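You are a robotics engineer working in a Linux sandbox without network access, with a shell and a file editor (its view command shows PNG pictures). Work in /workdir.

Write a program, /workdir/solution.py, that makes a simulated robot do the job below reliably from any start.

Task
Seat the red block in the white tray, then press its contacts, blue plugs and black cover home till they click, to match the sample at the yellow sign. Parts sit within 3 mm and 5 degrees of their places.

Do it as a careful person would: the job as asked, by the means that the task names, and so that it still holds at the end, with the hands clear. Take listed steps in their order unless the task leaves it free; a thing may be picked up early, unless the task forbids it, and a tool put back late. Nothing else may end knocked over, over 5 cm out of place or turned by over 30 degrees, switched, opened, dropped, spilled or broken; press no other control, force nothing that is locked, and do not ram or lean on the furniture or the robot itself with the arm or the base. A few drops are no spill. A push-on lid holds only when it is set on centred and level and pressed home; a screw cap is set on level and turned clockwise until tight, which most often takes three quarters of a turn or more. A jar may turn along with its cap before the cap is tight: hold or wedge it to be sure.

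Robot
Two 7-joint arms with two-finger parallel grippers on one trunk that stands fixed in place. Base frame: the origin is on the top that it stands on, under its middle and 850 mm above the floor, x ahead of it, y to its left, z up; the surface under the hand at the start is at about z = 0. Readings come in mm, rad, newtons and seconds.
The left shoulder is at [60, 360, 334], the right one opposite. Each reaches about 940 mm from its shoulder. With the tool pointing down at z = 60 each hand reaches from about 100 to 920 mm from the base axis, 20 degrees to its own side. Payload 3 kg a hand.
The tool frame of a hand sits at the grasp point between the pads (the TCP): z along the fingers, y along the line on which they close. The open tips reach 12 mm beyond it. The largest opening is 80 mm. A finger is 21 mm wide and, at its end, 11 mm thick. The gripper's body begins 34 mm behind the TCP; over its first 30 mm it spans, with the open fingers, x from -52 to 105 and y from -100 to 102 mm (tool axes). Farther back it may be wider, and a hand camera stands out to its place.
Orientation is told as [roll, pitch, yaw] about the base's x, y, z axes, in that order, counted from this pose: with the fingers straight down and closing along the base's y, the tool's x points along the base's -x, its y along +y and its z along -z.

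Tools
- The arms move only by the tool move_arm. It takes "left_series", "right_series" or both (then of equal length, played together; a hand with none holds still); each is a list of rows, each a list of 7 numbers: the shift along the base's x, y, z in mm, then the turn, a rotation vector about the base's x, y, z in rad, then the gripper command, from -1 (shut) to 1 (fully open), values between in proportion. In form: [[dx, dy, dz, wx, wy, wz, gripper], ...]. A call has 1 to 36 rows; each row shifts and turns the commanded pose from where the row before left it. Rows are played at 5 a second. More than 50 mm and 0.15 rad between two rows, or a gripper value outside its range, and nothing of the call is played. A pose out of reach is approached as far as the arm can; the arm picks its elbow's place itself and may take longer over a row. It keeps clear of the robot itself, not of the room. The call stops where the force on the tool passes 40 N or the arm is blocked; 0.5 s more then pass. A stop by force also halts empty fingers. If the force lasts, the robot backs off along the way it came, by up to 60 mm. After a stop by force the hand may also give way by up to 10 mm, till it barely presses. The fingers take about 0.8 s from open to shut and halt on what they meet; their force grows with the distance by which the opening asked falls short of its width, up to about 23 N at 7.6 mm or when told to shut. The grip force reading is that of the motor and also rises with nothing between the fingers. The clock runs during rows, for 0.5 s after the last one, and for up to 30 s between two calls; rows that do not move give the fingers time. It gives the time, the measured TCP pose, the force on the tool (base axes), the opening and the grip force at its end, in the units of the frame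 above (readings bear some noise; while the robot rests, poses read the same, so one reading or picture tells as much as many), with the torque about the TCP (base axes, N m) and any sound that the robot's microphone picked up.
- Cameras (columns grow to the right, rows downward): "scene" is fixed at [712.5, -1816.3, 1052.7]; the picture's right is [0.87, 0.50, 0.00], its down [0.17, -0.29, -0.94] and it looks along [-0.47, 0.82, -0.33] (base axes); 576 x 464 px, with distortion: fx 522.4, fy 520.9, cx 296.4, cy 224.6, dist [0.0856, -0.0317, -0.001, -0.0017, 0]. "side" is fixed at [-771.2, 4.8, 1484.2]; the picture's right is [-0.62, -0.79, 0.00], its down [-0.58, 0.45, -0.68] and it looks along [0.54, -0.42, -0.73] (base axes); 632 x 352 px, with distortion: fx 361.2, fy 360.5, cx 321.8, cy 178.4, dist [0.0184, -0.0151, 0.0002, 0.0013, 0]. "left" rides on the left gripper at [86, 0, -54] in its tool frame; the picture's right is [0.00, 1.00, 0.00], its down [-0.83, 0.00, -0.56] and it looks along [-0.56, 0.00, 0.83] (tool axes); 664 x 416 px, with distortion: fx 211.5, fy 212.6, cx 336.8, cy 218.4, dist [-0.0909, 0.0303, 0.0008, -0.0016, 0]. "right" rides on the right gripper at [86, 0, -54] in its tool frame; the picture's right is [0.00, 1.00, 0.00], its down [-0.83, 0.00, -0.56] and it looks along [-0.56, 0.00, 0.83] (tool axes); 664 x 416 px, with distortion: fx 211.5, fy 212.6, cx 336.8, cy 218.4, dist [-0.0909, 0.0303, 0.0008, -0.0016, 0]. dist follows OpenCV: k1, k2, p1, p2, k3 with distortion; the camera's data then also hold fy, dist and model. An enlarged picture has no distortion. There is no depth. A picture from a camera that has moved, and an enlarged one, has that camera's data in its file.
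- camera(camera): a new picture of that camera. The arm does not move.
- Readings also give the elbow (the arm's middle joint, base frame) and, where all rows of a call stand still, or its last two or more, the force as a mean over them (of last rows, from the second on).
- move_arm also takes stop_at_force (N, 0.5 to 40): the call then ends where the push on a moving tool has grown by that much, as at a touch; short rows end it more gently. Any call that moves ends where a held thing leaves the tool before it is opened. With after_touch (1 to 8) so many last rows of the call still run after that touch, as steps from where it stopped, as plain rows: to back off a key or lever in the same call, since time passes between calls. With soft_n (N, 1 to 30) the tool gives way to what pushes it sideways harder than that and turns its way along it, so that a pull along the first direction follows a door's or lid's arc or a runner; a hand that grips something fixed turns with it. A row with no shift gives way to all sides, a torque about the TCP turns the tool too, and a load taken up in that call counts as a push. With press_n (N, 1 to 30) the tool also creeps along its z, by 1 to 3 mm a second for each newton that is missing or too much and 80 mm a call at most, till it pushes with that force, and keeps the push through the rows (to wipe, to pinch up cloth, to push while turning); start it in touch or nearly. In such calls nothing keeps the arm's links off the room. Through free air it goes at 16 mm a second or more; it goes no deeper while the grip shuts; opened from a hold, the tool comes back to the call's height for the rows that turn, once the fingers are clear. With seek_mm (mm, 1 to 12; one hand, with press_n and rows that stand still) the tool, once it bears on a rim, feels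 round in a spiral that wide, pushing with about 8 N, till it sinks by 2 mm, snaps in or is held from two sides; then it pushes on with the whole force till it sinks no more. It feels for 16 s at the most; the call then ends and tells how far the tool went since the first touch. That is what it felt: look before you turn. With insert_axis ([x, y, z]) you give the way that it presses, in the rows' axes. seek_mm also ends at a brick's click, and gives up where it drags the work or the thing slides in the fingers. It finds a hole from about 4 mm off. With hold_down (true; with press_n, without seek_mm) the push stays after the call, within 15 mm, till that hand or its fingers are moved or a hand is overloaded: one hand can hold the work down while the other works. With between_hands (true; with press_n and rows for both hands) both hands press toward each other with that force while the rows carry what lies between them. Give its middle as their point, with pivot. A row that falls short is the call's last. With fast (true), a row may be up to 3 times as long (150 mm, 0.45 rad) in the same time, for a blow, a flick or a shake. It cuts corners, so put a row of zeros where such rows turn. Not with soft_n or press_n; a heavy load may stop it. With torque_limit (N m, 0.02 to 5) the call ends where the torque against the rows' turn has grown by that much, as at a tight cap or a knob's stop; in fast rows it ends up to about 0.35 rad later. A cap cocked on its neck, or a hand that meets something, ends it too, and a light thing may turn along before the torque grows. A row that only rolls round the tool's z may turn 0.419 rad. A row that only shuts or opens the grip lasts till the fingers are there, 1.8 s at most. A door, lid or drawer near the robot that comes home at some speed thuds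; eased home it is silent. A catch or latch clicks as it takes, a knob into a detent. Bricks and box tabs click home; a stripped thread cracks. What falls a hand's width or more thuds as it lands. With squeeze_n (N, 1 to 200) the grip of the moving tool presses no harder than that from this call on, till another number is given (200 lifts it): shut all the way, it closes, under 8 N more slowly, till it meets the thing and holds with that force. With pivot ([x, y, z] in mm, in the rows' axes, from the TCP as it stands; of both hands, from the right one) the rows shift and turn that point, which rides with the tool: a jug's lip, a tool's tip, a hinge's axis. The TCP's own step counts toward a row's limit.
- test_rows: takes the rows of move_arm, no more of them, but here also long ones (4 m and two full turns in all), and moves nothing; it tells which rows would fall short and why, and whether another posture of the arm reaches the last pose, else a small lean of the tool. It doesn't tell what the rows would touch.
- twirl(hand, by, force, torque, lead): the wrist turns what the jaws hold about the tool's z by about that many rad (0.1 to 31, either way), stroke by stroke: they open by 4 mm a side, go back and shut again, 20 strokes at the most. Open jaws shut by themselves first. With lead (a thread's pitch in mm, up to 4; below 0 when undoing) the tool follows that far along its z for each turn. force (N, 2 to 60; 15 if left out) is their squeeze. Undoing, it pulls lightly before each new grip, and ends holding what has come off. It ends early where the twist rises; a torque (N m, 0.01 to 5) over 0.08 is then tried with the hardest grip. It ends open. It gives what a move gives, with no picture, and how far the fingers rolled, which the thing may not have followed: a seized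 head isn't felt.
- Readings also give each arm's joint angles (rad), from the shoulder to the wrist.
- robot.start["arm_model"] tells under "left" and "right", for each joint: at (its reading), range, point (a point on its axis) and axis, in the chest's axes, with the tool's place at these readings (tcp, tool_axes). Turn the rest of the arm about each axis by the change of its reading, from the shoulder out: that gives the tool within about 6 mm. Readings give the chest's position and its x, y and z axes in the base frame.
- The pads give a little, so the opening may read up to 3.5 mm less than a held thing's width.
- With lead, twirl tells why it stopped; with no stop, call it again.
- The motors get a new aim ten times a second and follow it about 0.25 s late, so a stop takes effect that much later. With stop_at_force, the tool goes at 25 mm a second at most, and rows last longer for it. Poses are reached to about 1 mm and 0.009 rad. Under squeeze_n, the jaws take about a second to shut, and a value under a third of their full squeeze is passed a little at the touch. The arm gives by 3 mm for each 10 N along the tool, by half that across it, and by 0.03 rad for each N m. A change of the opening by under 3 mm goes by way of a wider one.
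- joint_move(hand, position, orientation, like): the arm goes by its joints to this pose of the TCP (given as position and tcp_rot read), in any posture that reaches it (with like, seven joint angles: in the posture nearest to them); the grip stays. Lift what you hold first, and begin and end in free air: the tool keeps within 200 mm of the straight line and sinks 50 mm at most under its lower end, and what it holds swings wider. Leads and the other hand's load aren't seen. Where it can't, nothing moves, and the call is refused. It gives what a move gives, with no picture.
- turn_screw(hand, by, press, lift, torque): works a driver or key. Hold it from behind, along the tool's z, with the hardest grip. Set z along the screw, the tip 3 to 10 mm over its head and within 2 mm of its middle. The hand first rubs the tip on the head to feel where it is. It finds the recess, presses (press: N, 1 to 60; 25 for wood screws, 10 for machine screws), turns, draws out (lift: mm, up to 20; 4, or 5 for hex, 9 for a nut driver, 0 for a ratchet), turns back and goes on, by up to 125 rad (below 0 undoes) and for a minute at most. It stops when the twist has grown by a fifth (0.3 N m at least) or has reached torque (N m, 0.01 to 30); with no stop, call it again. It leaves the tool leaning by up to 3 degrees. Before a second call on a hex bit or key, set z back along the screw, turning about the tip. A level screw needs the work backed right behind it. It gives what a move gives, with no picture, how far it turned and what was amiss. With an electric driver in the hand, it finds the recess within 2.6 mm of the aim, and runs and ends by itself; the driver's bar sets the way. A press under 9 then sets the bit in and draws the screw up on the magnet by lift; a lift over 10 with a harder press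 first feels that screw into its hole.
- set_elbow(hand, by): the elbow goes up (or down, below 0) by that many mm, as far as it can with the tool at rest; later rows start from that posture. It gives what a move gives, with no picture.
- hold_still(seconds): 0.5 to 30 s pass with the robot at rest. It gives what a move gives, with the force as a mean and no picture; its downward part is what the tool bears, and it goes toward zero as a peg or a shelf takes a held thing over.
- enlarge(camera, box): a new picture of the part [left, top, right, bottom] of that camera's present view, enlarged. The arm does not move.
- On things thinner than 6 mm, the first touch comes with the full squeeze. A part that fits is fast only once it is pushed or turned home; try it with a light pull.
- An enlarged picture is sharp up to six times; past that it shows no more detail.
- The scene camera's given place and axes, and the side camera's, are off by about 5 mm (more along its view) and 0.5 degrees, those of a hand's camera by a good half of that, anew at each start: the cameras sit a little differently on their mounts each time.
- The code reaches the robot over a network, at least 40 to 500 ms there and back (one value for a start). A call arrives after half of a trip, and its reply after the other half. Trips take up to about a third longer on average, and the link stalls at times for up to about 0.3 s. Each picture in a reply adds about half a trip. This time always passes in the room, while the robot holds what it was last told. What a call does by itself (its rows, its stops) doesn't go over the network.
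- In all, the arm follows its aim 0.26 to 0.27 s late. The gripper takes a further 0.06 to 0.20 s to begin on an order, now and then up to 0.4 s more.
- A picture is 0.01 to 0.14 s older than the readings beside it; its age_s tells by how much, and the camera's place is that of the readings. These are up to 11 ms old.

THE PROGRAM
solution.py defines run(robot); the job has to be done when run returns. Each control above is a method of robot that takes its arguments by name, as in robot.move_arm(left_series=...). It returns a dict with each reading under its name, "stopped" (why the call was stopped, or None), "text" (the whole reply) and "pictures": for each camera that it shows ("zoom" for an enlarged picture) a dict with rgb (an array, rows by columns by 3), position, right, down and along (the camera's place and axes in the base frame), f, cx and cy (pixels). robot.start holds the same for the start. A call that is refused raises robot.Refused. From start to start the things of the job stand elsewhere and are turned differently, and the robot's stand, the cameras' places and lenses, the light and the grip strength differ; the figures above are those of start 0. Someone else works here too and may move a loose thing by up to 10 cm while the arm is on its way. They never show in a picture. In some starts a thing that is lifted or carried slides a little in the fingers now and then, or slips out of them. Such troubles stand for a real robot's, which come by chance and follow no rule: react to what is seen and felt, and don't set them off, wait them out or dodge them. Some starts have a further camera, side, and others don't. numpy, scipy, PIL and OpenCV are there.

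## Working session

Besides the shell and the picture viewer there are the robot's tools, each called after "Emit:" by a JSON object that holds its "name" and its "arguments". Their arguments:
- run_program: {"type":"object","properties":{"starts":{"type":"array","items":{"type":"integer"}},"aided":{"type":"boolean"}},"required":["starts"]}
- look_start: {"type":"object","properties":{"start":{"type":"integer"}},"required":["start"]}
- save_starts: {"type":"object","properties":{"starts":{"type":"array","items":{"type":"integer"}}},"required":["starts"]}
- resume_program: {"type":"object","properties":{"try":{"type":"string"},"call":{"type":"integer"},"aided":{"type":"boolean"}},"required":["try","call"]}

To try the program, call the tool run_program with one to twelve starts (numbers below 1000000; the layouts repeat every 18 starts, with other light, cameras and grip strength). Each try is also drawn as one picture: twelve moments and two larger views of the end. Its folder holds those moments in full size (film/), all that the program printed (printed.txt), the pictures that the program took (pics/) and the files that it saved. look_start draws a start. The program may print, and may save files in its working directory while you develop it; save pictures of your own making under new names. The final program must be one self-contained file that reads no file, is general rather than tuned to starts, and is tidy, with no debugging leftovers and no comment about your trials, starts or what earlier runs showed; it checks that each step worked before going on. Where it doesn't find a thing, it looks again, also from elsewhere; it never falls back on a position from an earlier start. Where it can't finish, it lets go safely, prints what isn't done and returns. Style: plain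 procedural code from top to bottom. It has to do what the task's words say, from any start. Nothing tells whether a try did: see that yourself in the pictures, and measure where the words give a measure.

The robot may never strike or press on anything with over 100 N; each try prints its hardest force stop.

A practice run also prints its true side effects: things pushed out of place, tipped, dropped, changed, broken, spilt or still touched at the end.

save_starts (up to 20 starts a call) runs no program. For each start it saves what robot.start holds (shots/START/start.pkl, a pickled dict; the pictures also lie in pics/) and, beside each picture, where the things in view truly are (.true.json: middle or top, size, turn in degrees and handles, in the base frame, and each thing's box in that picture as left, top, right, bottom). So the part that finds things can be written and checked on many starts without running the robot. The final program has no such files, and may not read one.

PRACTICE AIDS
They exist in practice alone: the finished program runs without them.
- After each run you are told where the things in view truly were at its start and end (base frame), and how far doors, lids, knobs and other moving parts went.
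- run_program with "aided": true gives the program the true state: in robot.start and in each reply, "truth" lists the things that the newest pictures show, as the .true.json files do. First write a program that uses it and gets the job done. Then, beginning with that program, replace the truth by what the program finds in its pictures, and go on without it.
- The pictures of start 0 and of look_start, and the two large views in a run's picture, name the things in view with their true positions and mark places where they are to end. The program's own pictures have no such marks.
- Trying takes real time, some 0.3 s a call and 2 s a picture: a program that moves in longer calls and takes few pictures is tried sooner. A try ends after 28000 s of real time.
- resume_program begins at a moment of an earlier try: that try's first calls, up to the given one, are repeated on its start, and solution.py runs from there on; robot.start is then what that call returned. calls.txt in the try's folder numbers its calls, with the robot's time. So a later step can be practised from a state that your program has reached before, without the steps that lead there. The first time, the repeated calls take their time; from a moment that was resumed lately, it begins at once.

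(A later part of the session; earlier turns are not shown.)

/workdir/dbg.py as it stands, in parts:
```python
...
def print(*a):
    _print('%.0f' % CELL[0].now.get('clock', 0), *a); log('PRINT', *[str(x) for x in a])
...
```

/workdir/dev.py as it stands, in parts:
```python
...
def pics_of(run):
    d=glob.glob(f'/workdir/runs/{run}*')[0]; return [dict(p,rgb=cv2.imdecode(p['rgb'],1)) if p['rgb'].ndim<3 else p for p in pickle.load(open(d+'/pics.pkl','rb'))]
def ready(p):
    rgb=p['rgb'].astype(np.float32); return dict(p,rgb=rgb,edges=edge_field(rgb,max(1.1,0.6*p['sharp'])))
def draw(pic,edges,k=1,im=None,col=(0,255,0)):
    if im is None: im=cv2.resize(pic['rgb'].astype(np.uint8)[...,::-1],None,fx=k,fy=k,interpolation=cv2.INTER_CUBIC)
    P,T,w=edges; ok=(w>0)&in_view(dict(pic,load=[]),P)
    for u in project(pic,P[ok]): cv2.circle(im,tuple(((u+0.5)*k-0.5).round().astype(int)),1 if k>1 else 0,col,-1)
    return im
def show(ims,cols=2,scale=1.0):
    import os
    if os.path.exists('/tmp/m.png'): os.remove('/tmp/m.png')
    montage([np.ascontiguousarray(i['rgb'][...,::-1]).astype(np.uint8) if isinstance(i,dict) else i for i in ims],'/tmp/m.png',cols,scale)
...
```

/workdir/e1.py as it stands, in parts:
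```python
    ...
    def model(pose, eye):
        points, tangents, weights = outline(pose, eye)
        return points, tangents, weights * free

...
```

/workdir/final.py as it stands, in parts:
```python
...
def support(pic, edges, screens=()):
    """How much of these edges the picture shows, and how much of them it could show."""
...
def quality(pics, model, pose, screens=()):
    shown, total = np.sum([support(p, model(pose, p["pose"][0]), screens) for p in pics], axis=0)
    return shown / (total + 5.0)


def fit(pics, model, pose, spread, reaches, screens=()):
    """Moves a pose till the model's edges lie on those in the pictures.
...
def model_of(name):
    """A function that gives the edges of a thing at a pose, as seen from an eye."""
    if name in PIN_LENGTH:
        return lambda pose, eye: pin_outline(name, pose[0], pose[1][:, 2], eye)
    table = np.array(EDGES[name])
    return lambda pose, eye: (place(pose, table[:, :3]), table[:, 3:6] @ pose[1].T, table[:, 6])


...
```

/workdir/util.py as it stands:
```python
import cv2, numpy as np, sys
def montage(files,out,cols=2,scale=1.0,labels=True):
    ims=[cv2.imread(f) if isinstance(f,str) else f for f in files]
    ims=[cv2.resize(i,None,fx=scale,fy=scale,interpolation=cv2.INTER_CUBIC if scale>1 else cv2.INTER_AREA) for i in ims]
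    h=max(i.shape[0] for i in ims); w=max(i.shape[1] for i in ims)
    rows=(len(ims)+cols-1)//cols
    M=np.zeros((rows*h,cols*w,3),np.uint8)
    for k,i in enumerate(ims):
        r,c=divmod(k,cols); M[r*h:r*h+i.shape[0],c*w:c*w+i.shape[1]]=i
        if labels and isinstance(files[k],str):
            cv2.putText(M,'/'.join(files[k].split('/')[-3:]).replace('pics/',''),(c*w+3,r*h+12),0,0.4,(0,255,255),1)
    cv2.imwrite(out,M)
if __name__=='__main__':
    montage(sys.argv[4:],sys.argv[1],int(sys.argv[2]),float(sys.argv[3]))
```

Emit:
{"name": "run_program", "arguments": {"starts": [288,289,290,291,292,293,294,295,296,298,303,304], "aided": true}}

```text
start 288: the program ran to its end; ended at 686 s after 378 calls; force stops 0; side effects: none; picture: runs/026_start288/film.png
truly, at the start (base frame, mm): white tray middle [415.0, 71.0, 12.0], turned -27.0 degrees; red block middle [563.0, -60.0, 12.0], turned -141.0 degrees; silver contact middle [505.0, -178.0, 21.0], turned 174.0 degrees; gold contact middle [323.0, -94.0, 21.0], turned 111.0 degrees; silver contact middle [414.0, -81.0, 25.0], turned 135.0 degrees; silver contact middle [478.0, -161.0, 21.0], turned 143.0 degrees; silver contact middle [401.0, -129.0, 21.0], turned 100.0 degrees; black cover middle [306.0, 226.0, 10.0], turned -55.0 degrees; hopper lid middle [539.0, -470.0, 140.0], turned to -0.0 degrees (shut 0.0, open 112.0); backlight button middle [653.0, -455.0, 34.0], slid to -0.0 (shut 0.0, open 4.0); straight pin middle [451.0, -572.0, 110.0], turned 21.0 degrees; straight pin middle [439.0, -568.0, 110.0], turned 63.0 degrees; straight pin middle [434.0, -581.0, 110.0], turned -177.0 degrees; contact rack middle [357.0, -25.0, 10.0], turned 135.0 degrees
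truly, at the end (base frame, mm): white tray middle [415.0, 71.0, 12.0], turned -27.0 degrees; red block middle [416.0, 71.0, 27.0], turned -27.0 degrees; silver contact middle [421.0, 55.0, 44.0], turned 161.0 degrees; gold contact middle [455.0, 66.0, 44.0], turned 97.0 degrees; silver contact middle [377.0, 77.0, 44.0], turned 153.0 degrees; blue plug middle [443.0, 43.0, 42.0], turned -175.0 degrees; blue plug middle [388.0, 99.0, 42.0], turned 52.0 degrees; silver contact middle [410.0, 88.0, 44.0], turned -167.0 degrees; silver contact middle [432.0, 77.0, 44.0], turned 121.0 degrees; gold contact middle [399.0, 66.0, 44.0], turned 13.0 degrees; black cover middle [416.0, 71.0, 40.0], turned -27.0 degrees; hopper lid middle [539.0, -470.0, 140.0], turned to -0.0 degrees (shut 0.0, open 112.0); backlight button middle [653.0, -455.0, 34.0], slid to -0.0 (shut 0.0, open 4.0)
truly, parts that move: hopper lid turns from 0 (shut) to 112 (open) degrees: -0 at the start, -0 to -0 on the way, -0 at the end; backlight button slides from 0 (shut) to 4 (open) mm: -0 at the start, -0 to -0 on the way, -0 at the end
97 block: it slipped out of the fingers
134 block: it slipped out of the fingers
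249 moving the cover aside: it slipped out of the fingers
383 silver pin 3: it is no longer where it was
686 Done.
real 1458 cpu 185 pics 90 clicks 9

start 289: the program ran to its end; ended at 403 s after 252 calls; force stops 0; side effects: none; picture: runs/026_start289/film.png
truly, at the start (base frame, mm): white tray middle [491.0, -1.0, 12.0], turned 114.0 degrees; red block middle [571.0, -137.0, 12.0], turned -131.0 degrees; silver contact middle [436.0, -154.0, 21.0], turned -136.0 degrees; gold contact middle [388.0, 56.0, 21.0], turned -79.0 degrees; silver contact middle [283.0, -126.0, 21.0], turned 35.0 degrees; blue plug middle [264.0, 0.0, 19.0], turned -1.0 degrees; blue plug middle [218.0, -68.0, 19.0], turned 19.0 degrees; silver contact middle [379.0, -122.0, 21.0], turned 56.0 degrees; silver contact middle [310.0, -26.0, 21.0], turned 38.0 degrees; gold contact middle [331.0, 66.0, 21.0], turned -34.0 degrees; black cover middle [332.0, 140.0, 10.0], turned -135.0 degrees; hopper lid middle [539.0, -470.0, 140.0], turned to -0.0 degrees (shut 0.0, open 112.0); backlight button middle [653.0, -455.0, 34.0], slid to -0.0 (shut 0.0, open 4.0); bent pin middle [419.0, -556.0, 110.0], turned 45.0 degrees; straight pin middle [451.0, -572.0, 110.0], turned 21.0 degrees; straight pin middle [439.0, -568.0, 110.0], turned 63.0 degrees
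truly, at the end (base frame, mm): white tray middle [491.0, -1.0, 12.0], turned 114.0 degrees; red block middle [492.0, -1.0, 27.0], turned 114.0 degrees; silver contact middle [475.0, 5.0, 44.0], turned -136.0 degrees; gold contact middle [465.0, 28.0, 44.0], turned -72.0 degrees; silver contact middle [519.0, -30.0, 44.0], turned 35.0 degrees; blue plug middle [488.0, 38.0, 42.0], turned -66.0 degrees; blue plug middle [496.0, -41.0, 42.0], turned 14.0 degrees; silver contact middle [498.0, 15.0, 44.0], turned 65.0 degrees; silver contact middle [486.0, -18.0, 44.0], turned 11.0 degrees; gold contact middle [508.0, -7.0, 44.0], turned -55.0 degrees; black cover middle [492.0, -1.0, 40.0], turned -65.0 degrees; hopper lid middle [539.0, -470.0, 140.0], turned to -0.0 degrees (shut 0.0, open 112.0); backlight button middle [653.0, -455.0, 34.0], slid to -0.0 (shut 0.0, open 4.0)
truly, parts that move: hopper lid turns from 0 (shut) to 112 (open) degrees: -0 at the start, -0 to -0 on the way, -0 at the end; backlight button slides from 0 (shut) to 4 (open) mm: -0 at the start, -0 to -0 on the way, -0 at the end
403 Done.
real 1030 cpu 103 pics 57 clicks 9

start 290: the program ran to its end; ended at 413 s after 268 calls; force stops 0; side effects: none; picture: runs/026_start290/film.png
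truly, at the start (base frame, mm): white tray middle [450.0, 45.0, 12.0], turned -54.0 degrees; red block middle [592.0, -177.0, 12.0], turned -95.0 degrees; silver contact middle [528.0, -90.0, 21.0], turned -160.0 degrees; gold contact middle [356.0, -89.0, 21.0], turned 135.0 degrees; silver contact middle [364.0, 23.0, 21.0], turned 28.0 degrees; silver contact middle [447.0, -168.0, 21.0], turned -50.0 degrees; silver contact middle [407.0, -145.0, 21.0], turned -12.0 degrees; gold contact middle [277.0, -85.0, 21.0], turned 133.0 degrees; black cover middle [336.0, 127.0, 10.0], turned -133.0 degrees; hopper lid middle [539.0, -470.0, 140.0], turned to -0.0 degrees (shut 0.0, open 112.0); contact rack middle [357.0, -25.0, 10.0], turned 135.0 degrees; backlight button middle [653.0, -455.0, 34.0], slid to -0.0 (shut 0.0, open 4.0)
truly, at the end (base frame, mm): white tray middle [450.0, 45.0, 12.0], turned -54.0 degrees; red block middle [450.0, 45.0, 27.0], turned -54.0 degrees; silver contact middle [453.0, 62.0, 44.0], turned 136.0 degrees; gold contact middle [433.0, 48.0, 44.0], turned -145.0 degrees; silver contact middle [468.0, 42.0, 44.0], turned 79.0 degrees; blue plug middle [462.0, 7.0, 42.0], turned -171.0 degrees; blue plug middle [439.0, 83.0, 42.0], turned -109.0 degrees; silver contact middle [447.0, 28.0, 44.0], turned 2.0 degrees; silver contact middle [418.0, 68.0, 44.0], turned 8.0 degrees; gold contact middle [482.0, 22.0, 44.0], turned 168.0 degrees; black cover middle [450.0, 45.0, 40.0], turned -54.0 degrees; hopper lid middle [539.0, -470.0, 140.0], turned to -0.0 degrees (shut 0.0, open 112.0); backlight button middle [653.0, -455.0, 34.0], slid to -0.0 (shut 0.0, open 4.0)
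truly, parts that move: hopper lid turns from 0 (shut) to 112 (open) degrees: -0 at the start, -0 to -0 on the way, -0 at the end; backlight button slides from 0 (shut) to 4 (open) mm: -0 at the start, -0 to -0 on the way, -0 at the end
412 Done.
real 1086 cpu 115 pics 60 clicks 9

start 291: the program ran to its end; ended at 505 s after 302 calls; force stops 0; side effects: none; picture: runs/026_start291/film.png
truly, at the start (base frame, mm): white tray middle [448.0, 63.0, 12.0], turned 141.0 degrees; red block middle [569.0, -93.0, 12.0], turned 81.0 degrees; silver contact middle [371.0, -142.0, 21.0], turned 174.0 degrees; gold contact middle [504.0, -35.0, 21.0], turned -54.0 degrees; silver contact middle [454.0, -44.0, 21.0], turned -135.0 degrees; blue plug middle [290.0, 56.0, 19.0], turned -87.0 degrees; blue plug middle [333.0, 198.0, 19.0], turned 163.0 degrees; silver contact middle [407.0, -162.0, 21.0], turned 88.0 degrees; silver contact middle [222.0, -30.0, 21.0], turned -116.0 degrees; gold contact middle [373.0, -80.0, 24.0], turned -155.0 degrees; black cover middle [348.0, 129.0, 10.0], turned -135.0 degrees; contact rack middle [397.0, -72.0, 10.0], turned 138.0 degrees; hopper lid middle [539.0, -470.0, 140.0], turned to -0.0 degrees (shut 0.0, open 112.0); backlight button middle [653.0, -455.0, 34.0], slid to -0.0 (shut 0.0, open 4.0)
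truly, at the end (base frame, mm): white tray middle [448.0, 63.0, 12.0], turned 141.0 degrees; red block middle [449.0, 63.0, 27.0], turned 141.0 degrees; silver contact middle [451.0, 46.0, 44.0], turned 101.0 degrees; gold contact middle [466.0, 65.0, 44.0], turned 23.0 degrees; silver contact middle [486.0, 50.0, 44.0], turned -130.0 degrees; blue plug middle [427.0, 97.0, 42.0], turned -141.0 degrees; blue plug middle [470.0, 30.0, 42.0], turned 124.0 degrees; silver contact middle [447.0, 81.0, 44.0], turned 125.0 degrees; silver contact middle [431.0, 62.0, 44.0], turned -139.0 degrees; gold contact middle [412.0, 77.0, 44.0], turned -19.0 degrees; black cover middle [449.0, 63.0, 40.0], turned -38.0 degrees; hopper lid middle [539.0, -470.0, 140.0], turned to -0.0 degrees (shut 0.0, open 112.0); backlight button middle [653.0, -455.0, 34.0], slid to -0.0 (shut 0.0, open 4.0)
truly, parts that move: hopper lid turns from 0 (shut) to 112 (open) degrees: -0 at the start, -0 to -0 on the way, -0 at the end; backlight button slides from 0 (shut) to 4 (open) mm: -0 at the start, -0 to -0 on the way, -0 at the end
138 moving the cover aside: it slipped out of the fingers
317 silver pin 7: it is no longer where it was
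505 Done.
real 1197 cpu 145 pics 72 clicks 9

start 292: the program ran to its end; ended at 705 s after 414 calls; force stops 0; side effects: none; picture: runs/026_start292/film.png
truly, at the start (base frame, mm): white tray middle [350.0, -232.0, 12.0], turned 167.0 degrees; red block middle [346.0, -447.0, 12.0], turned 77.0 degrees; silver contact middle [250.0, -343.0, 21.0], turned -62.0 degrees; gold contact middle [149.0, -70.0, 21.0], turned 9.0 degrees; silver contact middle [394.0, -351.0, 21.0], turned -26.0 degrees; blue plug middle [194.0, -92.0, 19.0], turned 66.0 degrees; blue plug middle [170.0, -12.0, 19.0], turned -164.0 degrees; silver contact middle [176.0, -261.0, 21.0], turned 126.0 degrees; silver contact middle [183.0, -163.0, 6.0], turned -94.0 degrees; gold contact middle [267.0, -115.0, 21.0], turned 86.0 degrees; black cover middle [362.0, -63.0, 10.0], turned 27.0 degrees; hopper lid middle [49.0, -613.0, 140.0], turned to -0.0 degrees (shut 0.0, open 112.0); contact rack middle [235.0, -170.0, 10.0], turned 90.0 degrees; backlight button middle [140.0, -683.0, 34.0], slid to -0.0 (shut 0.0, open 4.0)
truly, at the end (base frame, mm): white tray middle [350.0, -232.0, 12.0], turned 167.0 degrees; red block middle [351.0, -233.0, 27.0], turned 167.0 degrees; silver contact middle [336.0, -243.0, 44.0], turned -2.0 degrees; gold contact middle [311.0, -237.0, 44.0], turned -53.0 degrees; silver contact middle [360.0, -248.0, 44.0], turned 84.0 degrees; blue plug middle [317.0, -213.0, 42.0], turned 69.0 degrees; blue plug middle [385.0, -253.0, 42.0], turned 124.0 degrees; silver contact middle [390.0, -229.0, 44.0], turned 138.0 degrees; silver contact middle [341.0, -218.0, 44.0], turned 24.0 degrees; gold contact middle [366.0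, -223.0, 44.0], turned 85.0 degrees; black cover middle [351.0, -233.0, 40.0], turned -13.0 degrees; hand press ram middle [470.0, 820.0, 153.0], slid to 0.0 (shut 0.0, open 22.0)
truly, parts that move: hopper lid turns from 0 (shut) to 112 (open) degrees: -0 at the start, -0 to -0 on the way, -0 at the end; backlight button slides from 0 (shut) to 4 (open) mm: -0 at the start, -0 to -0 on the way, -0 at the end; hand press lever turns from 0 (shut) to 72 (open) degrees: -0 at the start, -0 to -0 on the way, -0 at the end; steel stud slides from 0 (shut) to 6 (open) mm: 0 at the start, 0 to 0 on the way, 0 at the end; hand press ram slides from 0 (shut) to 22 (open) mm: 0 at the start, 0 to 0 on the way, 0 at the end
148 silver pin 1: it is no longer where it was
183 silver pin 1: it is no longer where it was
373 silver pin 6: it is no longer where it was
436 silver pin 7: it is no longer where it was
481 silver pin 7: it is no longer where it was
705 Done.
real 1583 cpu 193 pics 95 clicks 9

start 293: the program ran to its end; ended at 401 s after 262 calls; force stops 0; side effects: none; picture: runs/026_start293/film.png
truly, at the start (base frame, mm): white tray middle [465.0, 61.0, 12.0], turned 132.0 degrees; red block middle [574.0, -87.0, 12.0], turned 4.0 degrees; silver contact middle [358.0, -185.0, 21.0], turned 128.0 degrees; gold contact middle [392.0, 32.0, 21.0], turned -87.0 degrees; silver contact middle [438.0, -13.0, 21.0], turned -102.0 degrees; blue plug middle [254.0, -81.0, 19.0], turned -124.0 degrees; blue plug middle [177.0, -5.0, 19.0], turned 88.0 degrees; silver contact middle [300.0, -79.0, 21.0], turned 57.0 degrees; silver contact middle [377.0, -134.0, 21.0], turned -173.0 degrees; gold contact middle [357.0, 56.0, 21.0],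 turned -123.0 degrees; black cover middle [343.0, 138.0, 10.0], turned -124.0 degrees; hopper lid middle [539.0, -470.0, 140.0], turned to -0.0 degrees (shut 0.0, open 112.0); contact rack middle [357.0, -25.0, 10.0], turned 135.0 degrees; backlight button middle [653.0, -455.0, 34.0], slid to -0.0 (shut 0.0, open 4.0); straight pin middle [434.0, -581.0, 110.0], turned -177.0 degrees; straight pin middle [434.0, -584.0, 110.0], turned -180.0 degrees
truly, at the end (base frame, mm): white tray middle [465.0, 61.0, 12.0], turned 132.0 degrees; red block middle [465.0, 61.0, 27.0], turned 132.0 degrees; silver contact middle [466.0, 78.0, 44.0], turned 135.0 degrees; gold contact middle [483.0, 60.0, 44.0], turned -15.0 degrees; silver contact middle [465.0, 43.0, 44.0], turned -120.0 degrees; blue plug middle [481.0, 25.0, 42.0], turned -142.0 degrees; blue plug middle [450.0, 97.0, 42.0], turned 54.0 degrees; silver contact middle [500.0, 41.0, 44.0], turned 55.0 degrees; silver contact middle [448.0, 62.0, 44.0], turned -133.0 degrees; gold contact middle [431.0, 80.0, 44.0], turned -126.0 degrees; black cover middle [465.0, 61.0, 40.0], turned -48.0 degrees; hopper lid middle [539.0, -470.0, 140.0], turned to -0.0 degrees (shut 0.0, open 112.0); backlight button middle [653.0, -455.0, 34.0], slid to -0.0 (shut 0.0, open 4.0)
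truly, parts that move: hopper lid turns from 0 (shut) to 112 (open) degrees: -0 at the start, -0 to -0 on the way, -0 at the end; backlight button slides from 0 (shut) to 4 (open) mm: -0 at the start, -0 to -0 on the way, -0 at the end
401 Done.
real 998 cpu 111 pics 60 clicks 9

start 294: the program ran to its end; ended at 506 s after 267 calls; force stops 0; side effects: none; picture: runs/026_start294/film.png
truly, at the start (base frame, mm): white tray middle [434.0, 26.0, 12.0], turned 134.0 degrees; red block middle [558.0, -118.0, 12.0], turned -121.0 degrees; silver contact middle [432.0, -179.0, 21.0], turned -151.0 degrees; silver contact middle [356.0, -174.0, 21.0], turned 145.0 degrees; silver contact middle [516.0, -56.0, 21.0], turned -82.0 degrees; gold contact middle [334.0, -85.0, 21.0], turned 11.0 degrees; black cover middle [338.0, 121.0, 10.0], turned -125.0 degrees; hopper lid middle [539.0, -470.0, 140.0], turned to -0.0 degrees (shut 0.0, open 112.0); backlight button middle [653.0, -455.0, 34.0], slid to -0.0 (shut 0.0, open 4.0); contact rack middle [357.0, -25.0, 10.0], turned 135.0 degrees
truly, at the end (base frame, mm): white tray middle [434.0, 26.0, 12.0], turned 134.0 degrees; red block middle [435.0, 26.0, 27.0], turned 134.0 degrees; silver contact middle [436.0, 44.0, 44.0], turned -122.0 degrees; gold contact middle [400.0, 45.0, 44.0], turned -96.0 degrees; silver contact middle [418.0, 27.0, 44.0], turned 30.0 degrees; blue plug middle [418.0, 62.0, 42.0], turned 60.0 degrees; blue plug middle [452.0, -9.0, 42.0], turned 12.0 degrees; silver contact middle [435.0, 9.0, 44.0], turned 64.0 degrees; silver contact middle [470.0, 8.0, 44.0], turned -75.0 degrees; gold contact middle [453.0, 26.0, 44.0], turned 84.0 degrees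; black cover middle [435.0, 26.0, 40.0], turned -46.0 degrees; hopper lid middle [539.0, -470.0, 140.0], turned to -0.0 degrees (shut 0.0, open 112.0); backlight button middle [653.0, -455.0, 34.0], slid to -0.0 (shut 0.0, open 4.0)
truly, parts that move: hopper lid turns from 0 (shut) to 112 (open) degrees: -0 at the start, -0 to -0 on the way, -0 at the end; backlight button slides from 0 (shut) to 4 (open) mm: -0 at the start, -0 to -0 on the way, -0 at the end
505 Done.
real 1084 cpu 110 pics 60 clicks 9

start 295: the program ran to its end; ended at 449 s after 276 calls; force stops 0; side effects: none; picture: runs/026_start295/film.png
truly, at the start (base frame, mm): white tray middle [524.0, -23.0, 12.0], turned 122.0 degrees; red block middle [635.0, -147.0, 12.0], turned 13.0 degrees; silver contact middle [459.0, -191.0, 21.0], turned -90.0 degrees; gold contact middle [441.0, -60.0, 21.0], turned -73.0 degrees; silver contact middle [483.0, -95.0, 21.0], turned 18.0 degrees; blue plug middle [232.0, 10.0, 19.0], turned 96.0 degrees; blue plug middle [378.0, 50.0, 19.0], turned -143.0 degrees; silver contact middle [406.0, -139.0, 21.0], turned 75.0 degrees; silver contact middle [284.0, -91.0, 21.0], turned -110.0 degrees; gold contact middle [328.0, -57.0, 21.0], turned 160.0 degrees; black cover middle [355.0, 130.0, 10.0], turned 75.0 degrees; hopper lid middle [574.0, -505.0, 140.0], turned to -0.0 degrees (shut 0.0, open 112.0); straight pin middle [486.0, -607.0, 110.0], turned 21.0 degrees; bent pin middle [455.0, -592.0, 110.0], turned 45.0 degrees; straight pin middle [474.0, -603.0, 110.0], turned 63.0 degrees; straight pin middle [466.0, -607.0, 110.0], turned 72.0 degrees
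truly, at the end (base frame, mm): white tray middle [524.0, -23.0, 12.0], turned 122.0 degrees; red block middle [524.0, -22.0, 27.0], turned 122.0 degrees; silver contact middle [555.0, -47.0, 44.0], turned -88.0 degrees; gold contact middle [494.0, 3.0, 44.0], turned -130.0 degrees; silver contact middle [507.0, -18.0, 44.0], turned 51.0 degrees; blue plug middle [534.0, -61.0, 42.0], turned 86.0 degrees; blue plug middle [515.0, 16.0, 42.0], turned -155.0 degrees; silver contact middle [528.0, -5.0, 44.0], turned 62.0 degrees; silver contact middle [520.0, -39.0, 44.0], turned 146.0 degrees; gold contact middle [542.0, -26.0, 44.0], turned -156.0 degrees; black cover middle [524.0, -22.0, 40.0], turned 122.0 degrees; hopper lid middle [574.0, -505.0, 140.0], turned to -0.0 degrees (shut 0.0, open 112.0); backlight button middle [688.0, -490.0, 34.0], slid to -0.0 (shut 0.0, open 4.0)
truly, parts that move: hopper lid turns from 0 (shut) to 112 (open) degrees: -0 at the start, -0 to -0 on the way, -0 at the end; backlight button slides from 0 (shut) to 4 (open) mm: -0 at the start, -0 to -0 on the way, -0 at the end
120 moving the cover aside: it is no longer where it was
449 Done.
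real 1142 cpu 158 pics 67 clicks 9

start 296: the program ran to its end; ended at 374 s after 248 calls; force stops 0; side effects: none; picture: runs/026_start296/film.png
truly, at the start (base frame, mm): white tray middle [499.0, 71.0, 12.0], turned 135.0 degrees; red block middle [594.0, -57.0, 12.0], turned -81.0 degrees; silver contact middle [539.0, -159.0, 21.0], turned 14.0 degrees; gold contact middle [330.0, -106.0, 21.0], turned 122.0 degrees; silver contact middle [463.0, -120.0, 21.0], turned -15.0 degrees; blue plug middle [386.0, 120.0, 19.0], turned -151.0 degrees; blue plug middle [324.0, -16.0, 19.0], turned -74.0 degrees; silver contact middle [449.0, 22.0, 21.0], turned 10.0 degrees; silver contact middle [548.0, -118.0, 21.0], turned -48.0 degrees; gold contact middle [355.0, 100.0, 21.0], turned -110.0 degrees; black cover middle [350.0, 222.0, 10.0], turned 123.0 degrees; hopper lid middle [574.0, -434.0, 140.0], turned to -0.0 degrees (shut 0.0, open 112.0); backlight button middle [688.0, -420.0, 34.0], slid to -0.0 (shut 0.0, open 4.0); straight pin middle [486.0, -536.0, 110.0], turned 21.0 degrees; straight pin middle [474.0, -532.0, 110.0], turned 63.0 degrees; bent pin middle [455.0, -521.0, 110.0], turned 45.0 degrees
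truly, at the end (base frame, mm): white tray middle [499.0, 71.0, 12.0], turned 135.0 degrees; red block middle [498.0, 71.0, 27.0], turned 135.0 degrees; silver contact middle [498.0, 89.0, 44.0], turned 58.0 degrees; gold contact middle [516.0, 71.0, 44.0], turned -134.0 degrees; silver contact middle [499.0, 54.0, 44.0], turned -91.0 degrees; blue plug middle [481.0, 107.0, 42.0], turned 164.0 degrees; blue plug middle [516.0, 36.0, 42.0], turned -118.0 degrees; silver contact middle [481.0, 71.0, 44.0], turned 49.0 degrees; silver contact middle [534.0, 54.0, 44.0], turned -34.0 degrees; gold contact middle [463.0, 89.0, 44.0], turned -6.0 degrees; black cover middle [498.0, 71.0, 40.0], turned 135.0 degrees; hopper lid middle [574.0, -434.0, 140.0], turned to -0.0 degrees (shut 0.0, open 112.0); backlight button middle [688.0, -420.0, 34.0], slid to -0.0 (shut 0.0, open 4.0)
truly, parts that move: hopper lid turns from 0 (shut) to 112 (open) degrees: -0 at the start, -0 to -0 on the way, -0 at the end; backlight button slides from 0 (shut) to 4 (open) mm: -0 at the start, -0 to -0 on the way, -0 at the end
374 Done.
real 971 cpu 105 pics 57 clicks 9

start 298: the program ran to its end; ended at 383 s after 250 calls; force stops 0; side effects: none; picture: runs/026_start298/film.png
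truly, at the start (base frame, mm): white tray middle [486.0, 23.0, 12.0], turned -143.0 degrees; red block middle [578.0, -119.0, 12.0], turned 100.0 degrees; silver contact middle [425.0, -163.0, 21.0], turned 67.0 degrees; gold contact middle [346.0, -13.0, 25.0], turned 135.0 degrees; silver contact middle [414.0, -81.0, 25.0], turned 135.0 degrees; blue plug middle [213.0, 66.0, 19.0], turned -165.0 degrees; blue plug middle [407.0, 55.0, 19.0], turned 84.0 degrees; silver contact middle [328.0, -112.0, 21.0], turned 160.0 degrees; silver contact middle [308.0, -50.0, 21.0], turned 41.0 degrees; gold contact middle [435.0, 79.0, 21.0], turned -137.0 degrees; black cover middle [363.0, 144.0, 10.0], turned -126.0 degrees; hopper lid middle [539.0, -470.0, 140.0], turned to -0.0 degrees (shut 0.0, open 112.0); contact rack middle [357.0, -25.0, 10.0], turned 135.0 degrees; backlight button middle [653.0, -455.0, 34.0], slid to -0.0 (shut 0.0, open 4.0)
truly, at the end (base frame, mm): white tray middle [486.0, 23.0, 12.0], turned -143.0 degrees; red block middle [486.0, 23.0, 27.0], turned -143.0 degrees; silver contact middle [504.0, 21.0, 44.0], turned 167.0 degrees; gold contact middle [489.0, 41.0, 44.0], turned 6.0 degrees; silver contact middle [509.0, 56.0, 44.0], turned 142.0 degrees; blue plug middle [524.0, 36.0, 42.0], turned -145.0 degrees; blue plug middle [449.0, 11.0, 42.0], turned 41.0 degrees; silver contact middle [484.0, 6.0, 44.0], turned 123.0 degrees; silver contact middle [469.0, 26.0, 44.0], turned 18.0 degrees; gold contact middle [464.0, -9.0, 44.0], turned 155.0 degrees; black cover middle [486.0, 23.0, 40.0], turned -143.0 degrees; hopper lid middle [539.0, -470.0, 140.0], turned to -0.0 degrees (shut 0.0, open 112.0); backlight button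 middle [653.0, -455.0, 34.0], slid to -0.0 (shut 0.0, open 4.0)
truly, parts that move: hopper lid turns from 0 (shut) to 112 (open) degrees: -0 at the start, -0 to -0 on the way, -0 at the end; backlight button slides from 0 (shut) to 4 (open) mm: -0 at the start, -0 to -0 on the way, -0 at the end
383 Done.
real 896 cpu 101 pics 57 clicks 9

start 303: the program ran to its end; ended at 462 s after 274 calls; force stops 0; side effects: none; picture: runs/026_start303/film.png
truly, at the start (base frame, mm): white tray middle [456.0, 52.0, 12.0], turned 140.0 degrees; red block middle [578.0, -87.0, 12.0], turned -147.0 degrees; silver contact middle [461.0, -178.0, 21.0], turned -90.0 degrees; gold contact middle [289.0, -31.0, 6.0], turned 125.0 degrees; silver contact middle [545.0, -36.0, 21.0], turned 41.0 degrees; blue plug middle [319.0, -58.0, 19.0], turned -55.0 degrees; blue plug middle [225.0, 68.0, 19.0], turned 147.0 degrees; silver contact middle [391.0, -59.0, 25.0], turned 135.0 degrees; silver contact middle [322.0, 98.0, 21.0], turned -61.0 degrees; gold contact middle [483.0, -68.0, 21.0], turned -89.0 degrees; black cover middle [345.0, 172.0, 10.0], turned -59.0 degrees; hopper lid middle [539.0, -470.0, 140.0], turned to -0.0 degrees (shut 0.0, open 112.0); contact rack middle [357.0, -25.0, 10.0], turned 135.0 degrees; backlight button middle [653.0, -455.0, 34.0], slid to -0.0 (shut 0.0, open 4.0)
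truly, at the end (base frame, mm): white tray middle [456.0, 52.0, 12.0], turned 140.0 degrees; red block middle [455.0, 52.0, 27.0], turned 139.0 degrees; silver contact middle [454.0, 69.0, 44.0], turned -70.0 degrees; gold contact middle [419.0, 67.0, 44.0], turned 85.0 degrees; silver contact middle [492.0, 37.0, 44.0], turned 61.0 degrees; blue plug middle [435.0, 86.0, 42.0], turned -80.0 degrees; blue plug middle [476.0, 18.0, 42.0], turned 136.0 degrees; silver contact middle [457.0, 34.0, 44.0], turned 49.0 degrees; silver contact middle [438.0, 50.0, 44.0], turned -86.0 degrees; gold contact middle [473.0, 53.0, 44.0], turned 20.0 degrees; black cover middle [455.0, 52.0, 40.0], turned -41.0 degrees; hopper lid middle [539.0, -470.0, 140.0], turned to -0.0 degrees (shut 0.0, open 112.0); backlight button middle [653.0, -455.0, 34.0], slid to -0.0 (shut 0.0, open 4.0)
truly, parts that move: hopper lid turns from 0 (shut) to 112 (open) degrees: -0 at the start, -0 to -0 on the way, -0 at the end; backlight button slides from 0 (shut) to 4 (open) mm: -0 at the start, -0 to -0 on the way, -0 at the end
462 Done.
real 1060 cpu 105 pics 63 clicks 9

start 304: the program ran to its end; ended at 357 s after 250 calls; force stops 0; side effects: none; picture: runs/026_start304/film.png
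truly, at the start (base frame, mm): white tray middle [483.0, 66.0, 12.0], turned 50.0 degrees; red block middle [599.0, -35.0, 12.0], turned -157.0 degrees; silver contact middle [508.0, -125.0, 21.0], turned 49.0 degrees; gold contact middle [381.0, 22.0, 25.0], turned 135.0 degrees; silver contact middle [435.0, -89.0, 21.0], turned 163.0 degrees; blue plug middle [414.0, 105.0, 19.0], turned 21.0 degrees; blue plug middle [301.0, 75.0, 23.0], turned 111.0 degrees; silver contact middle [525.0, -3.0, 21.0], turned 51.0 degrees; silver contact middle [372.0, -28.0, 21.0], turned -1.0 degrees; gold contact middle [461.0, 164.0, 21.0], turned 15.0 degrees; black cover middle [341.0, 226.0, 10.0], turned -49.0 degrees; hopper lid middle [574.0, -434.0, 140.0], turned to -0.0 degrees (shut 0.0, open 112.0); backlight button middle [688.0, -420.0, 34.0], slid to -0.0 (shut 0.0, open 4.0); contact rack middle [392.0, 11.0, 10.0], turned 135.0 degrees; bent pin middle [455.0, -521.0, 110.0], turned 45.0 degrees; straight pin middle [469.0, -546.0, 110.0], turned -177.0 degrees
truly, at the end (base frame, mm): white tray middle [483.0, 66.0, 12.0], turned 50.0 degrees; red block middle [484.0, 67.0, 27.0], turned 50.0 degrees; silver contact middle [501.0, 68.0, 44.0], turned 70.0 degrees; gold contact middle [485.0, 49.0, 44.0], turned 125.0 degrees; silver contact middle [466.0, 65.0, 44.0], turned -102.0 degrees; blue plug middle [517.0, 88.0, 42.0], turned 73.0 degrees; blue plug middle [450.0, 46.0, 42.0], turned 71.0 degrees; silver contact middle [469.0, 30.0, 44.0], turned 57.0 degrees; silver contact middle [482.0, 84.0, 44.0], turned 50.0 degrees; gold contact middle [498.0, 104.0, 44.0], turned -25.0 degrees; black cover middle [484.0, 67.0, 40.0], turned -130.0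 degrees; hopper lid middle [574.0, -434.0, 140.0], turned to -0.0 degrees (shut 0.0, open 112.0); backlight button middle [688.0, -420.0, 34.0], slid to -0.0 (shut 0.0, open 4.0)
truly, parts that move: hopper lid turns from 0 (shut) to 112 (open) degrees: -0 at the start, -0 to -0 on the way, -0 at the end; backlight button slides from 0 (shut) to 4 (open) mm: -0 at the start, -0 to -0 on the way, -0 at the end
357 Done.
real 867 cpu 101 pics 57 clicks 9
```

```bash
cd /workdir && grep -E "PRINT|==|grasp|find_pins|noway" runs/026_start292/trace.txt | cut -c1-260 | head -90
```

```text
  41.6 == survey real 104 cpu 15
  54.9  find_pins [pic7,pic8,pic9,pic10] b[191.1 -93.5  19.    0.7]:0.62 g[ 264.1 -115.1   20.7    0.9]:0.59 b[166.  -13.   18.9   2.2]:0.58 g[145.5 -71.1  20.8   2.7]:0.55 s[ 177.8 -262.8   20.7    2.9]:0.32 s[ 252.7 -342.    20.8    0.8]:0.30 s[ 396.5 -348.2
  81.7   noway r <273.4 81.6 202.6|-79.7 0.0 0.0> strain 1.10 n12 every row is in reach
  85.4 == seat_block real 252 cpu 39
  96.5  find_pins [pic13,pic14] s[ 348.9 -390.7   27.3    2.9]:0.25 s[ 380.9 -401.    29.     2.1]:0.19 s[ 376.3 -480.6   20.8    2.1]:0.10
 104.8  grasp block <346.0 -448.8 -0.1|77.8 0.0 0.0> [right,<346.0 -448.8 22.4|-102.2 -0.0 -0.0>] 68
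 131.9 == clear_cover real 347 cpu 48
 131.9 == seat_pin 0 silver real 348 cpu 48
 138.8  find_pins [pic20,pic21] s[ 177.9 -262.3   21.1    0.2]:0.58
 147.6  grasp silver <178.0 -262.4 0.1|-0.0 -0.1 -0.2> [right,<177.9 -262.3 38.0|45.0 36.0 -0.0>] 22
 147.6 PRINT silver pin 1: it is no longer where it was
 147.6 == seat_pin 0 silver real 385 cpu 54
 147.6 == search_patch [ 178.  -262.4    0.1] real 385 cpu 54
 157.3   noway r <187.9 -269.7 228.8|7.8 5.0 0.0> strain 1.27 n8 every row is in reach
 159.7  find_pins [pic23,pic24,pic25] s[ 174.8 -262.3   20.2    0.4]:0.34 s[ 251.9 -341.1   20.5    1.5]:0.31 s[ 182.8 -163.8    6.9   96.2]:0.31 s[  58.5 -272.3   20.4    1.2]:0.21 s[ 190.8 -125.8   21.2    0.6]:0.21 g[ 261.5 -126.3   20.3    1.7]:0.17 s[ 233
 175.8  find_pins [pic26,pic27] s[ 250.2 -345.4   21.6    0.2]:0.61 s[ 266.2 -327.    21.8    3.9]:0.17
 183.3  grasp silver <250.1 -345.4 0.6|-0.0 0.1 -0.1> [right,<250.2 -345.4 38.4|15.0 36.0 -0.0>] 22
 183.3 PRINT silver pin 1: it is no longer where it was
 183.3 == seat_pin 0 silver real 462 cpu 66
 183.3 == search_patch [ 250.1 -345.4    0.6] real 462 cpu 66
 183.3   noway r <260.2 -260.7 224.6|7.8 8.0 0.0> strain 1.03 n13 every row is in reach
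 191.2  find_pins [pic29,pic30,pic31] s[ 174.  -263.1   20.4    0.8]:0.45 s[ 248.9 -344.5   20.6    0.8]:0.37 s[ 308.5 -238.    43.4    2.5]:0.22 s[ 280.9 -251.3   44.2    4.8]:0.21 s[ 131.  -283.2   20.4    2.5]:0.20 s[ 290.8 -221.4   25.7   93.3]:0.20 s[ 383
 204.5  find_pins [pic32,pic33] s[ 177.4 -261.6   21.7    1.8]:0.45 s[ 146.4 -277.1    2.1  101. ]:0.16
 235.1   noway l <177.9 -260.7 63.7|-120.0 0.0 -0.0> strain 0.42 n8 left hand would fall short: row 5, 7, 8 (row 5: the arm would meet the robot's body; short by 40.0 mm and 0.052 rad; no clear posture reaches the last pose from here; it does with the tool tur
 235.1   noway l <177.9 -260.7 63.7|-135.0 0.0 0.0> strain 0.42 n8 left hand would fall short: row 5, 7, 8 (row 5: the arm would meet the robot's body; short by 14.0 mm and 0.017 rad; no clear posture reaches the last pose from here; it does with the tool turn
 235.1   noway l <177.9 -260.7 63.7|-150.0 0.0 0.0> strain 0.42 n8 left hand would fall short: row 5, 8 (row 5: the arm would meet the robot's body; short by 11.0 mm and 0.017 rad; no clear posture reaches the last pose from here; it does with the tool turned 
 235.1   noway l <177.9 -260.7 63.7|-165.0 0.0 -0.0> strain 0.42 n9 left hand would fall short: row 6, 8, 9 (row 6: the arm would meet the robot's body; short by 19.0 mm and 0.07 rad; no clear posture reaches the last pose from here; it does with the tool turn
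 235.1   noway l <177.9 -260.7 63.7|-180.0 0.0 -0.0> strain 0.42 n11 left hand would fall short: row 7, 8, 10, 11 (row 7: the arm would meet the robot's body; short by 6.0 mm and 0.035 rad; no clear posture reaches the last pose from here; it does with the too
 235.1   noway l <177.9 -260.7 63.7|165.0 0.0 -0.0> strain 0.46 n13 left hand would fall short: row 9, 10, 12, 13 (row 9: the arm would meet the robot's body; short by 20.0 mm and 0.122 rad; no clear posture reaches the last pose from here)
 235.1   noway l <177.9 -260.7 63.7|-45.0 0.0 0.0> strain 0.51 n15 left hand would fall short: row 7, 8, 9, 10, 11, 12, 14, 15 (row 7: the arm would meet the robot's body; short by 4.0 mm and 0.035 rad; no clear posture reaches the last pose from here)
 235.1   noway l <177.9 -260.7 63.7|150.0 0.0 -0.0> strain 0.55 n15 left hand would fall short: row 10, 11, 12, 14, 15 (row 10: the arm would meet the robot's body; short by 15.0 mm and 0.105 rad; no clear posture reaches the last pose from here)
 235.1   noway l <177.9 -260.7 63.7|-30.0 0.0 0.0> strain 0.61 n17 left hand would fall short: row 9, 10, 11, 12, 13, 14, 16, 17 (row 9: the arm would meet the robot's body; short by 14.0 mm and 0.122 rad; no clear posture reaches the last pose from here)
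 235.1   noway l <177.9 -260.7 65.7|-120.0 -12.0 0.0> strain 0.30 n8 left hand would fall short: row 5 (row 5: the arm would meet the robot's body; short by 5.0 mm and 0.017 rad; no clear posture reaches the last pose from here; it does with the tool turned by
 235.1   noway l <177.9 -260.7 63.7|135.0 0.0 -0.0> strain 0.65 n17 left hand would fall short: row 10, 11, 12, 13, 14, 16, 17 (row 10: the arm would meet the robot's body; short by 3.0 mm and 0.035 rad; no clear posture reaches the last pose from here)
 243.7  grasp silver <177.1 -262.2 0.8|-0.0 0.8 -1.6> [left,<177.5 -261.5 36.7|-135.0 -12.0 0.0>] 22
 278.0 == seat_pin 1 gold real 667 cpu 85
 283.1  find_pins [pic40,pic41] g[ 267.7 -116.    21.     0.2]:0.81 s[257.4 -95.9   2.9  90. ]:0.26 s[235.5 -91.5  24.1   3.3]:0.16 s[ 235.5 -123.1   24.5    1.8]:0.13 s[ 236.1 -155.6   26.     3.2]:0.12
 290.4  grasp gold <267.7 -116.0 -0.0|0.0 -0.1 0.2> [left,<267.6 -116.0 34.0|-180.0 0.0 -0.0>] 22
 307.1 == seat_pin 2 silver real 731 cpu 91
 311.9  find_pins [pic44,pic45] s[ 183.1 -163.9    5.1   93.3]:0.50 s[ 219.7 -159.6   41.7    5.2]:0.18
 315.9  grasp silver <203.8 -166.8 6.4|-79.7 79.4 -71.6> [left,<199.9 -166.3 13.3|172.1 0.0 0.0>] 24
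 320.2 == hand_over left real 756 cpu 94
 359.0 == seat_pin 5 silver real 834 cpu 95
 365.3  find_pins [pic50,pic51] s[ 249.  -344.9   20.6    0.7]:0.55 s[ 278.6 -355.1   21.7    4.7]:0.13
 372.8  grasp silver <248.8 -344.7 -0.4|0.0 0.5 0.5> [right,<249.0 -345.0 37.5|-30.0 36.0 0.0>] 22
 372.8 PRINT silver pin 6: it is no longer where it was
 372.8 == seat_pin 5 silver real 868 cpu 100
 372.8 == search_patch [ 248.8 -344.7   -0.4] real 868 cpu 100
 372.8   noway r <260.5 -361.1 228.6|7.8 5.1 0.0> strain 1.13 n14 every row is in reach
 381.1  find_pins [pic53,pic54,pic55] s[ 250.1 -343.5   20.7    2.5]:0.36 s[ 384.6 -342.8   21.1    3.1]:0.18 s[ 232.6 -282.2   25.1    2.8]:0.17 s[ 309.3 -236.4   43.1    0.6]:0.16 s[ 232.8 -217.9   24.8    2.4]:0.13 s[ 245.  -305.6   25.     2.8]:0.12 s[ 354
 395.1  find_pins [pic56,pic57] s[ 395.9 -352.5   21.1    0.8]:0.42 s[ 438.2 -292.5    2.    90.8]:0.17
 402.8  grasp silver <396.1 -352.6 0.1|-0.0 -0.7 -0.4> [right,<395.8 -352.4 36.0|-30.0 12.0 0.0>] 22
 422.0 == seat_pin 6 silver real 971 cpu 116
 427.6  find_pins [pic60,pic61] s[ 249.  -344.9   20.3    2.7]:0.48 s[ 250.1 -300.     6.4   87.4]:0.11
 435.6  grasp silver <248.2 -344.2 -0.7|-0.0 2.1 1.8> [right,<249.1 -345.0 37.2|150.0 -36.0 -0.0>] 22
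 435.6 PRINT silver pin 7: it is no longer where it was
 435.6 == seat_pin 6 silver real 1000 cpu 122
 435.6 == search_patch [ 248.2 -344.2   -0.7] real 1000 cpu 122
 446.7  find_pins [pic63,pic64,pic65] s[ 249.  -343.9   20.     0.8]:0.32 s[ 130.5 -283.1   20.9    1.8]:0.23 s[ 337.8 -250.6   44.1    2.4]:0.20 s[ 291.2 -219.3   25.5   91.6]:0.19 s[ 281.4 -251.1   44.3    4.9]:0.18 s[ 232.2 -282.1   25.7    5.5]:0.12 s[ 212
 464.9  find_pins [pic66,pic67] s[ 249.3 -345.3   21.4    1.9]:0.48 s[ 237.6 -306.1   20.5    0.5]:0.15
 473.3   noway l <250.4 -345.6 63.4|-120.0 -0.0 -0.0> strain 0.81 n33 left hand would fall short: row 30 (row 30: the arm would meet the other arm; short by 31.0 mm and 0.035 rad; no clear posture reaches the last pose from here; it does with the tool turned b
 473.3   noway l <250.4 -345.6 63.4|-105.0 0.0 -0.0> strain 0.81 n33 left hand would fall short: row 30 (row 30: the arm would meet the other arm; short by 31.0 mm and 0.035 rad; no clear posture reaches the last pose from here; it does with the tool turned by
 473.3   noway l <250.4 -345.6 63.4|-135.0 -0.0 -0.0> strain 0.81 n33 left hand would fall short: row 30 (row 30: the arm would meet the other arm; short by 31.0 mm and 0.052 rad; no clear posture reaches the last pose from here; it does with the tool turned b
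 473.3   noway l <250.4 -345.6 63.4|-90.0 0.0 -0.0> strain 0.81 n33 left hand would fall short: row 30 (row 30: the arm would meet the other arm; short by 31.0 mm and 0.035 rad; no clear posture reaches the last pose from here; it does with the tool turned by 
 473.3   noway l <250.4 -345.6 63.4|-150.0 -0.0 -0.0> strain 0.81 n33 left hand would fall short: row 30 (row 30: the arm would meet the other arm; short by 30.0 mm and 0.052 rad; another posture of the arm reaches the last pose)
 480.8  grasp silver <248.6 -345.1 0.4|0.0 1.8 0.5> [right,<249.5 -345.3 38.3|60.0 36.0 0.0>] 22
 480.8 PRINT silver pin 7: it is no longer where it was
 480.8 == seat_pin 6 silver real 1088 cpu 140
 480.8 == search_patch [ 248.6 -345.1    0.4] real 1088 cpu 140
 489.7  find_pins [pic69,pic70,pic71] s[ 248.5 -343.5   20.     1.1]:0.29 s[ 334.7 -241.6   44.2    2.2]:0.20 s[ 295.2 -255.6   43.5    2. ]:0.16 s[ 268.4 -278.5   21.1    1.2]:0.11 s[ 135.5 -293.1   21.3    4.8]:0.11 s[ 233.3 -282.    25.     4.4]:0.11 s[ 232
 506.1  find_pins [pic72,pic73] s[ 250.4 -345.5   21.4    1.4]:0.47 s[ 228.3 -305.7    3.8   94.8]:0.14 s[ 267.2 -317.4   20.7    1.8]:0.10
 513.7   noway l <251.0 -346.0 63.4|-120.0 0.0 -0.0> strain 0.81 n33 left hand would fall short: row 30 (row 30: the arm would meet the other arm; short by 19.0 mm and 0.035 rad; no clear posture reaches the last pose from here; it does with the tool turned by
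 513.7   noway l <251.0 -346.0 63.4|-105.0 0.0 -0.0> strain 0.81 n33 left hand would fall short: row 30 (row 30: the arm would meet the other arm; short by 21.0 mm and 0.017 rad; no clear posture reaches the last pose from here; it does with the tool turned by
 513.7   noway l <251.0 -346.0 63.4|-135.0 -0.0 -0.0> strain 0.81 n33 left hand would fall short: row 30 (row 30: the arm would meet the other arm; short by 21.0 mm and 0.035 rad; another posture of the arm reaches the last pose)
 513.7   noway l <251.0 -346.0 63.4|-90.0 0.0 -0.0> strain 0.81 n33 left hand would fall short: row 30 (row 30: the arm would meet the other arm; short by 40.0 mm and 0.035 rad; no clear posture reaches the last pose from here; it does with the tool turned by 
 513.7   noway l <251.0 -346.0 63.4|-150.0 -0.0 -0.0> strain 0.81 n33 left hand would fall short: row 30 (row 30: the arm would meet the other arm; short by 21.0 mm and 0.035 rad; another posture of the arm reaches the last pose)
 513.7   noway l <251.0 -346.0 63.4|-75.0 0.0 -0.0> strain 0.81 n33 left hand would fall short: row 30 (row 30: the arm would meet the other arm; short by 31.0 mm and 0.017 rad; no clear posture reaches the last pose from here; it does with the tool turned by 
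 513.7   noway l <251.0 -346.0 63.4|-165.0 -0.0 -0.0> strain 0.81 n33 left hand would fall short: row 30 (row 30: the arm would meet the other arm; short by 21.0 mm and 0.035 rad; another posture of the arm reaches the last pose)
 513.7   noway l <251.0 -346.0 63.4|-60.0 0.0 -0.0> strain 0.81 n33 left hand would fall short: row 30 (row 30: the arm would meet the other arm; short by 31.0 mm and 0.017 rad; no clear posture reaches the last pose from here; it does with the tool turned by 
 513.7   noway l <251.0 -346.0 63.4|-180.0 -0.0 -0.0> strain 0.81 n33 left hand would fall short: row 30 (row 30: the arm would meet the other arm; short by 31.0 mm and 0.07 rad; another posture of the arm reaches the last pose)
 513.7   noway l <251.0 -346.0 65.4|-90.0 -12.0 -0.0> strain 0.66 n33 left hand would fall short: row 30, 32, 33 (row 30: the arm would meet the robot's body; short by 19.0 mm and 0.017 rad; no clear posture reaches the last pose from here; it does with the to
 513.7   noway l <251.0 -346.0 65.4|-75.0 -12.0 -0.0> strain 0.66 n33 left hand would fall short: row 30, 32, 33 (row 30: the arm would meet the robot's body; short by 23.0 mm and 0.017 rad; no clear posture reaches the last pose from here; it does with the to
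 513.7   noway l <251.0 -346.0 63.4|120.0 -0.0 0.0> strain 0.81 n33 left hand would fall short: row 30 (row 30: the arm would meet the other arm; short by 19.0 mm and 0.052 rad; no clear posture reaches the last pose from here; it does with the tool turned by 
 513.7   noway l <251.0 -346.0 65.4|-60.0 -12.0 -0.0> strain 0.66 n33 left hand would fall short: row 30, 32, 33 (row 30: the arm would meet the robot's body; short by 23.0 mm and 0.017 rad; no clear posture reaches the last pose from here; it does with the to
 513.7   noway l <251.0 -346.0 63.4|0.0 0.0 0.0> strain 0.81 n33 left hand would fall short: row 30 (row 30: the arm would meet the other arm; short by 31.0 mm and 0.017 rad; no clear posture reaches the last pose from here; it does with the tool turned by [0.
 530.0  grasp silver <250.0 -345.2 0.5|0.0 1.1 0.9> [left,<250.5 -345.6 36.4|-150.0 -12.0 -0.0>] 22
 551.6 == seat_pin 7 gold real 1239 cpu 162
 555.0   noway l <86.8 -56.5 141.0|-100.4 0.0 0.0> strain 0.49 n3 left hand would fall short: row 3 (row 3: the arm would meet the robot's body; short by 7.0 mm and 0.0 rad; no clear posture reaches the last pose from here; it does with the tool turned by [0.0
 559.7  find_pins [pic76,pic77] g[147.9 -71.6  20.5   5.4]:0.58
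 566.2  grasp gold <146.3 -72.6 -0.4|0.2 4.5 -2.9> [left,<149.0 -70.9 33.4|-104.6 -3.9 -3.6>] 22
```

```bash
cd /workdir && cat > t30.py <<'E'
from dev import *
P=pics_of('026_start292')
ims=[]
for i,(a,b),pos in ((22,(20,21),(178.0,-262.4,0.1)),(28,(26,27),(250.1,-345.4,0.6)),(52,(50,51),(248.8,-344.7,-0.4)),(62,(60,61),(248.2,-344.2,-0.7)),(68,(66,67),(248.6,-345.1,0.4)),(58,(56,57),(396.1,-352.6,0.1))):
    last=ready(P[i]); pics=[ready(P[a]),ready(P[b])]
    pose=(np.array(pos),np.eye(3)); model=model_of('silver')
    found = fit(pics + [last], model, pose, (1.5, 1.5, 1, 2, 2, 0.01), (1.5, 1, 0.7))
    f2=fit([last], model, found, (1, 1, 0.01, 0.01, 0.01, 0.01), (1, 0.7))
    print(i,last['rgb'].shape,last['sharp'],found[0],f2[0],quality([last],model,f2),support(last,model(f2,last['pose'][0])))
    ims.append(draw(last,model(f2,last['pose'][0])))
show(ims,3,0.7)
E
python3 t30.py
```

```text
22 (415, 664, 3) 8.241885947933092 [ 177.9  -262.21    0.36] [ 177.8  -262.12    0.36] 0.212660123356715 (np.float64(4.772990954808316), np.float64(17.44422169737072))
28 (415, 664, 3) 8.973474840954934 [ 249.76 -345.27    0.73] [ 249.61 -345.13    0.73] 0.2018279389852836 (np.float64(4.566526959090824), np.float64(17.62584150663004))
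52 (415, 664, 3) 8.418186517725713 [ 248.95 -344.45   -0.75] [ 248.94 -343.92   -0.75] 0.3300684824998769 (np.float64(7.371285368225076), np.float64(17.33259386778265))
62 (415, 664, 3) 6.452029991160122 [ 248.59 -344.43   -0.12] [ 248.15 -344.22   -0.11] 0.24711411539660177 (np.float64(11.350294356621864), np.float64(40.93138817022004))
68 (415, 664, 3) 8.32566979798973 [ 248.57 -344.58    0.07] [ 248.64 -344.13    0.07] 0.39766243726894934 (np.float64(8.930294299736838), np.float64(17.45697220252425))
58 (415, 664, 3) 7.484361935609579 [ 396.54 -352.67    0.32] [ 396.57 -352.61    0.32] 0.4471638658811977 (np.float64(17.161002699338564), np.float64(33.37743612293103))
```

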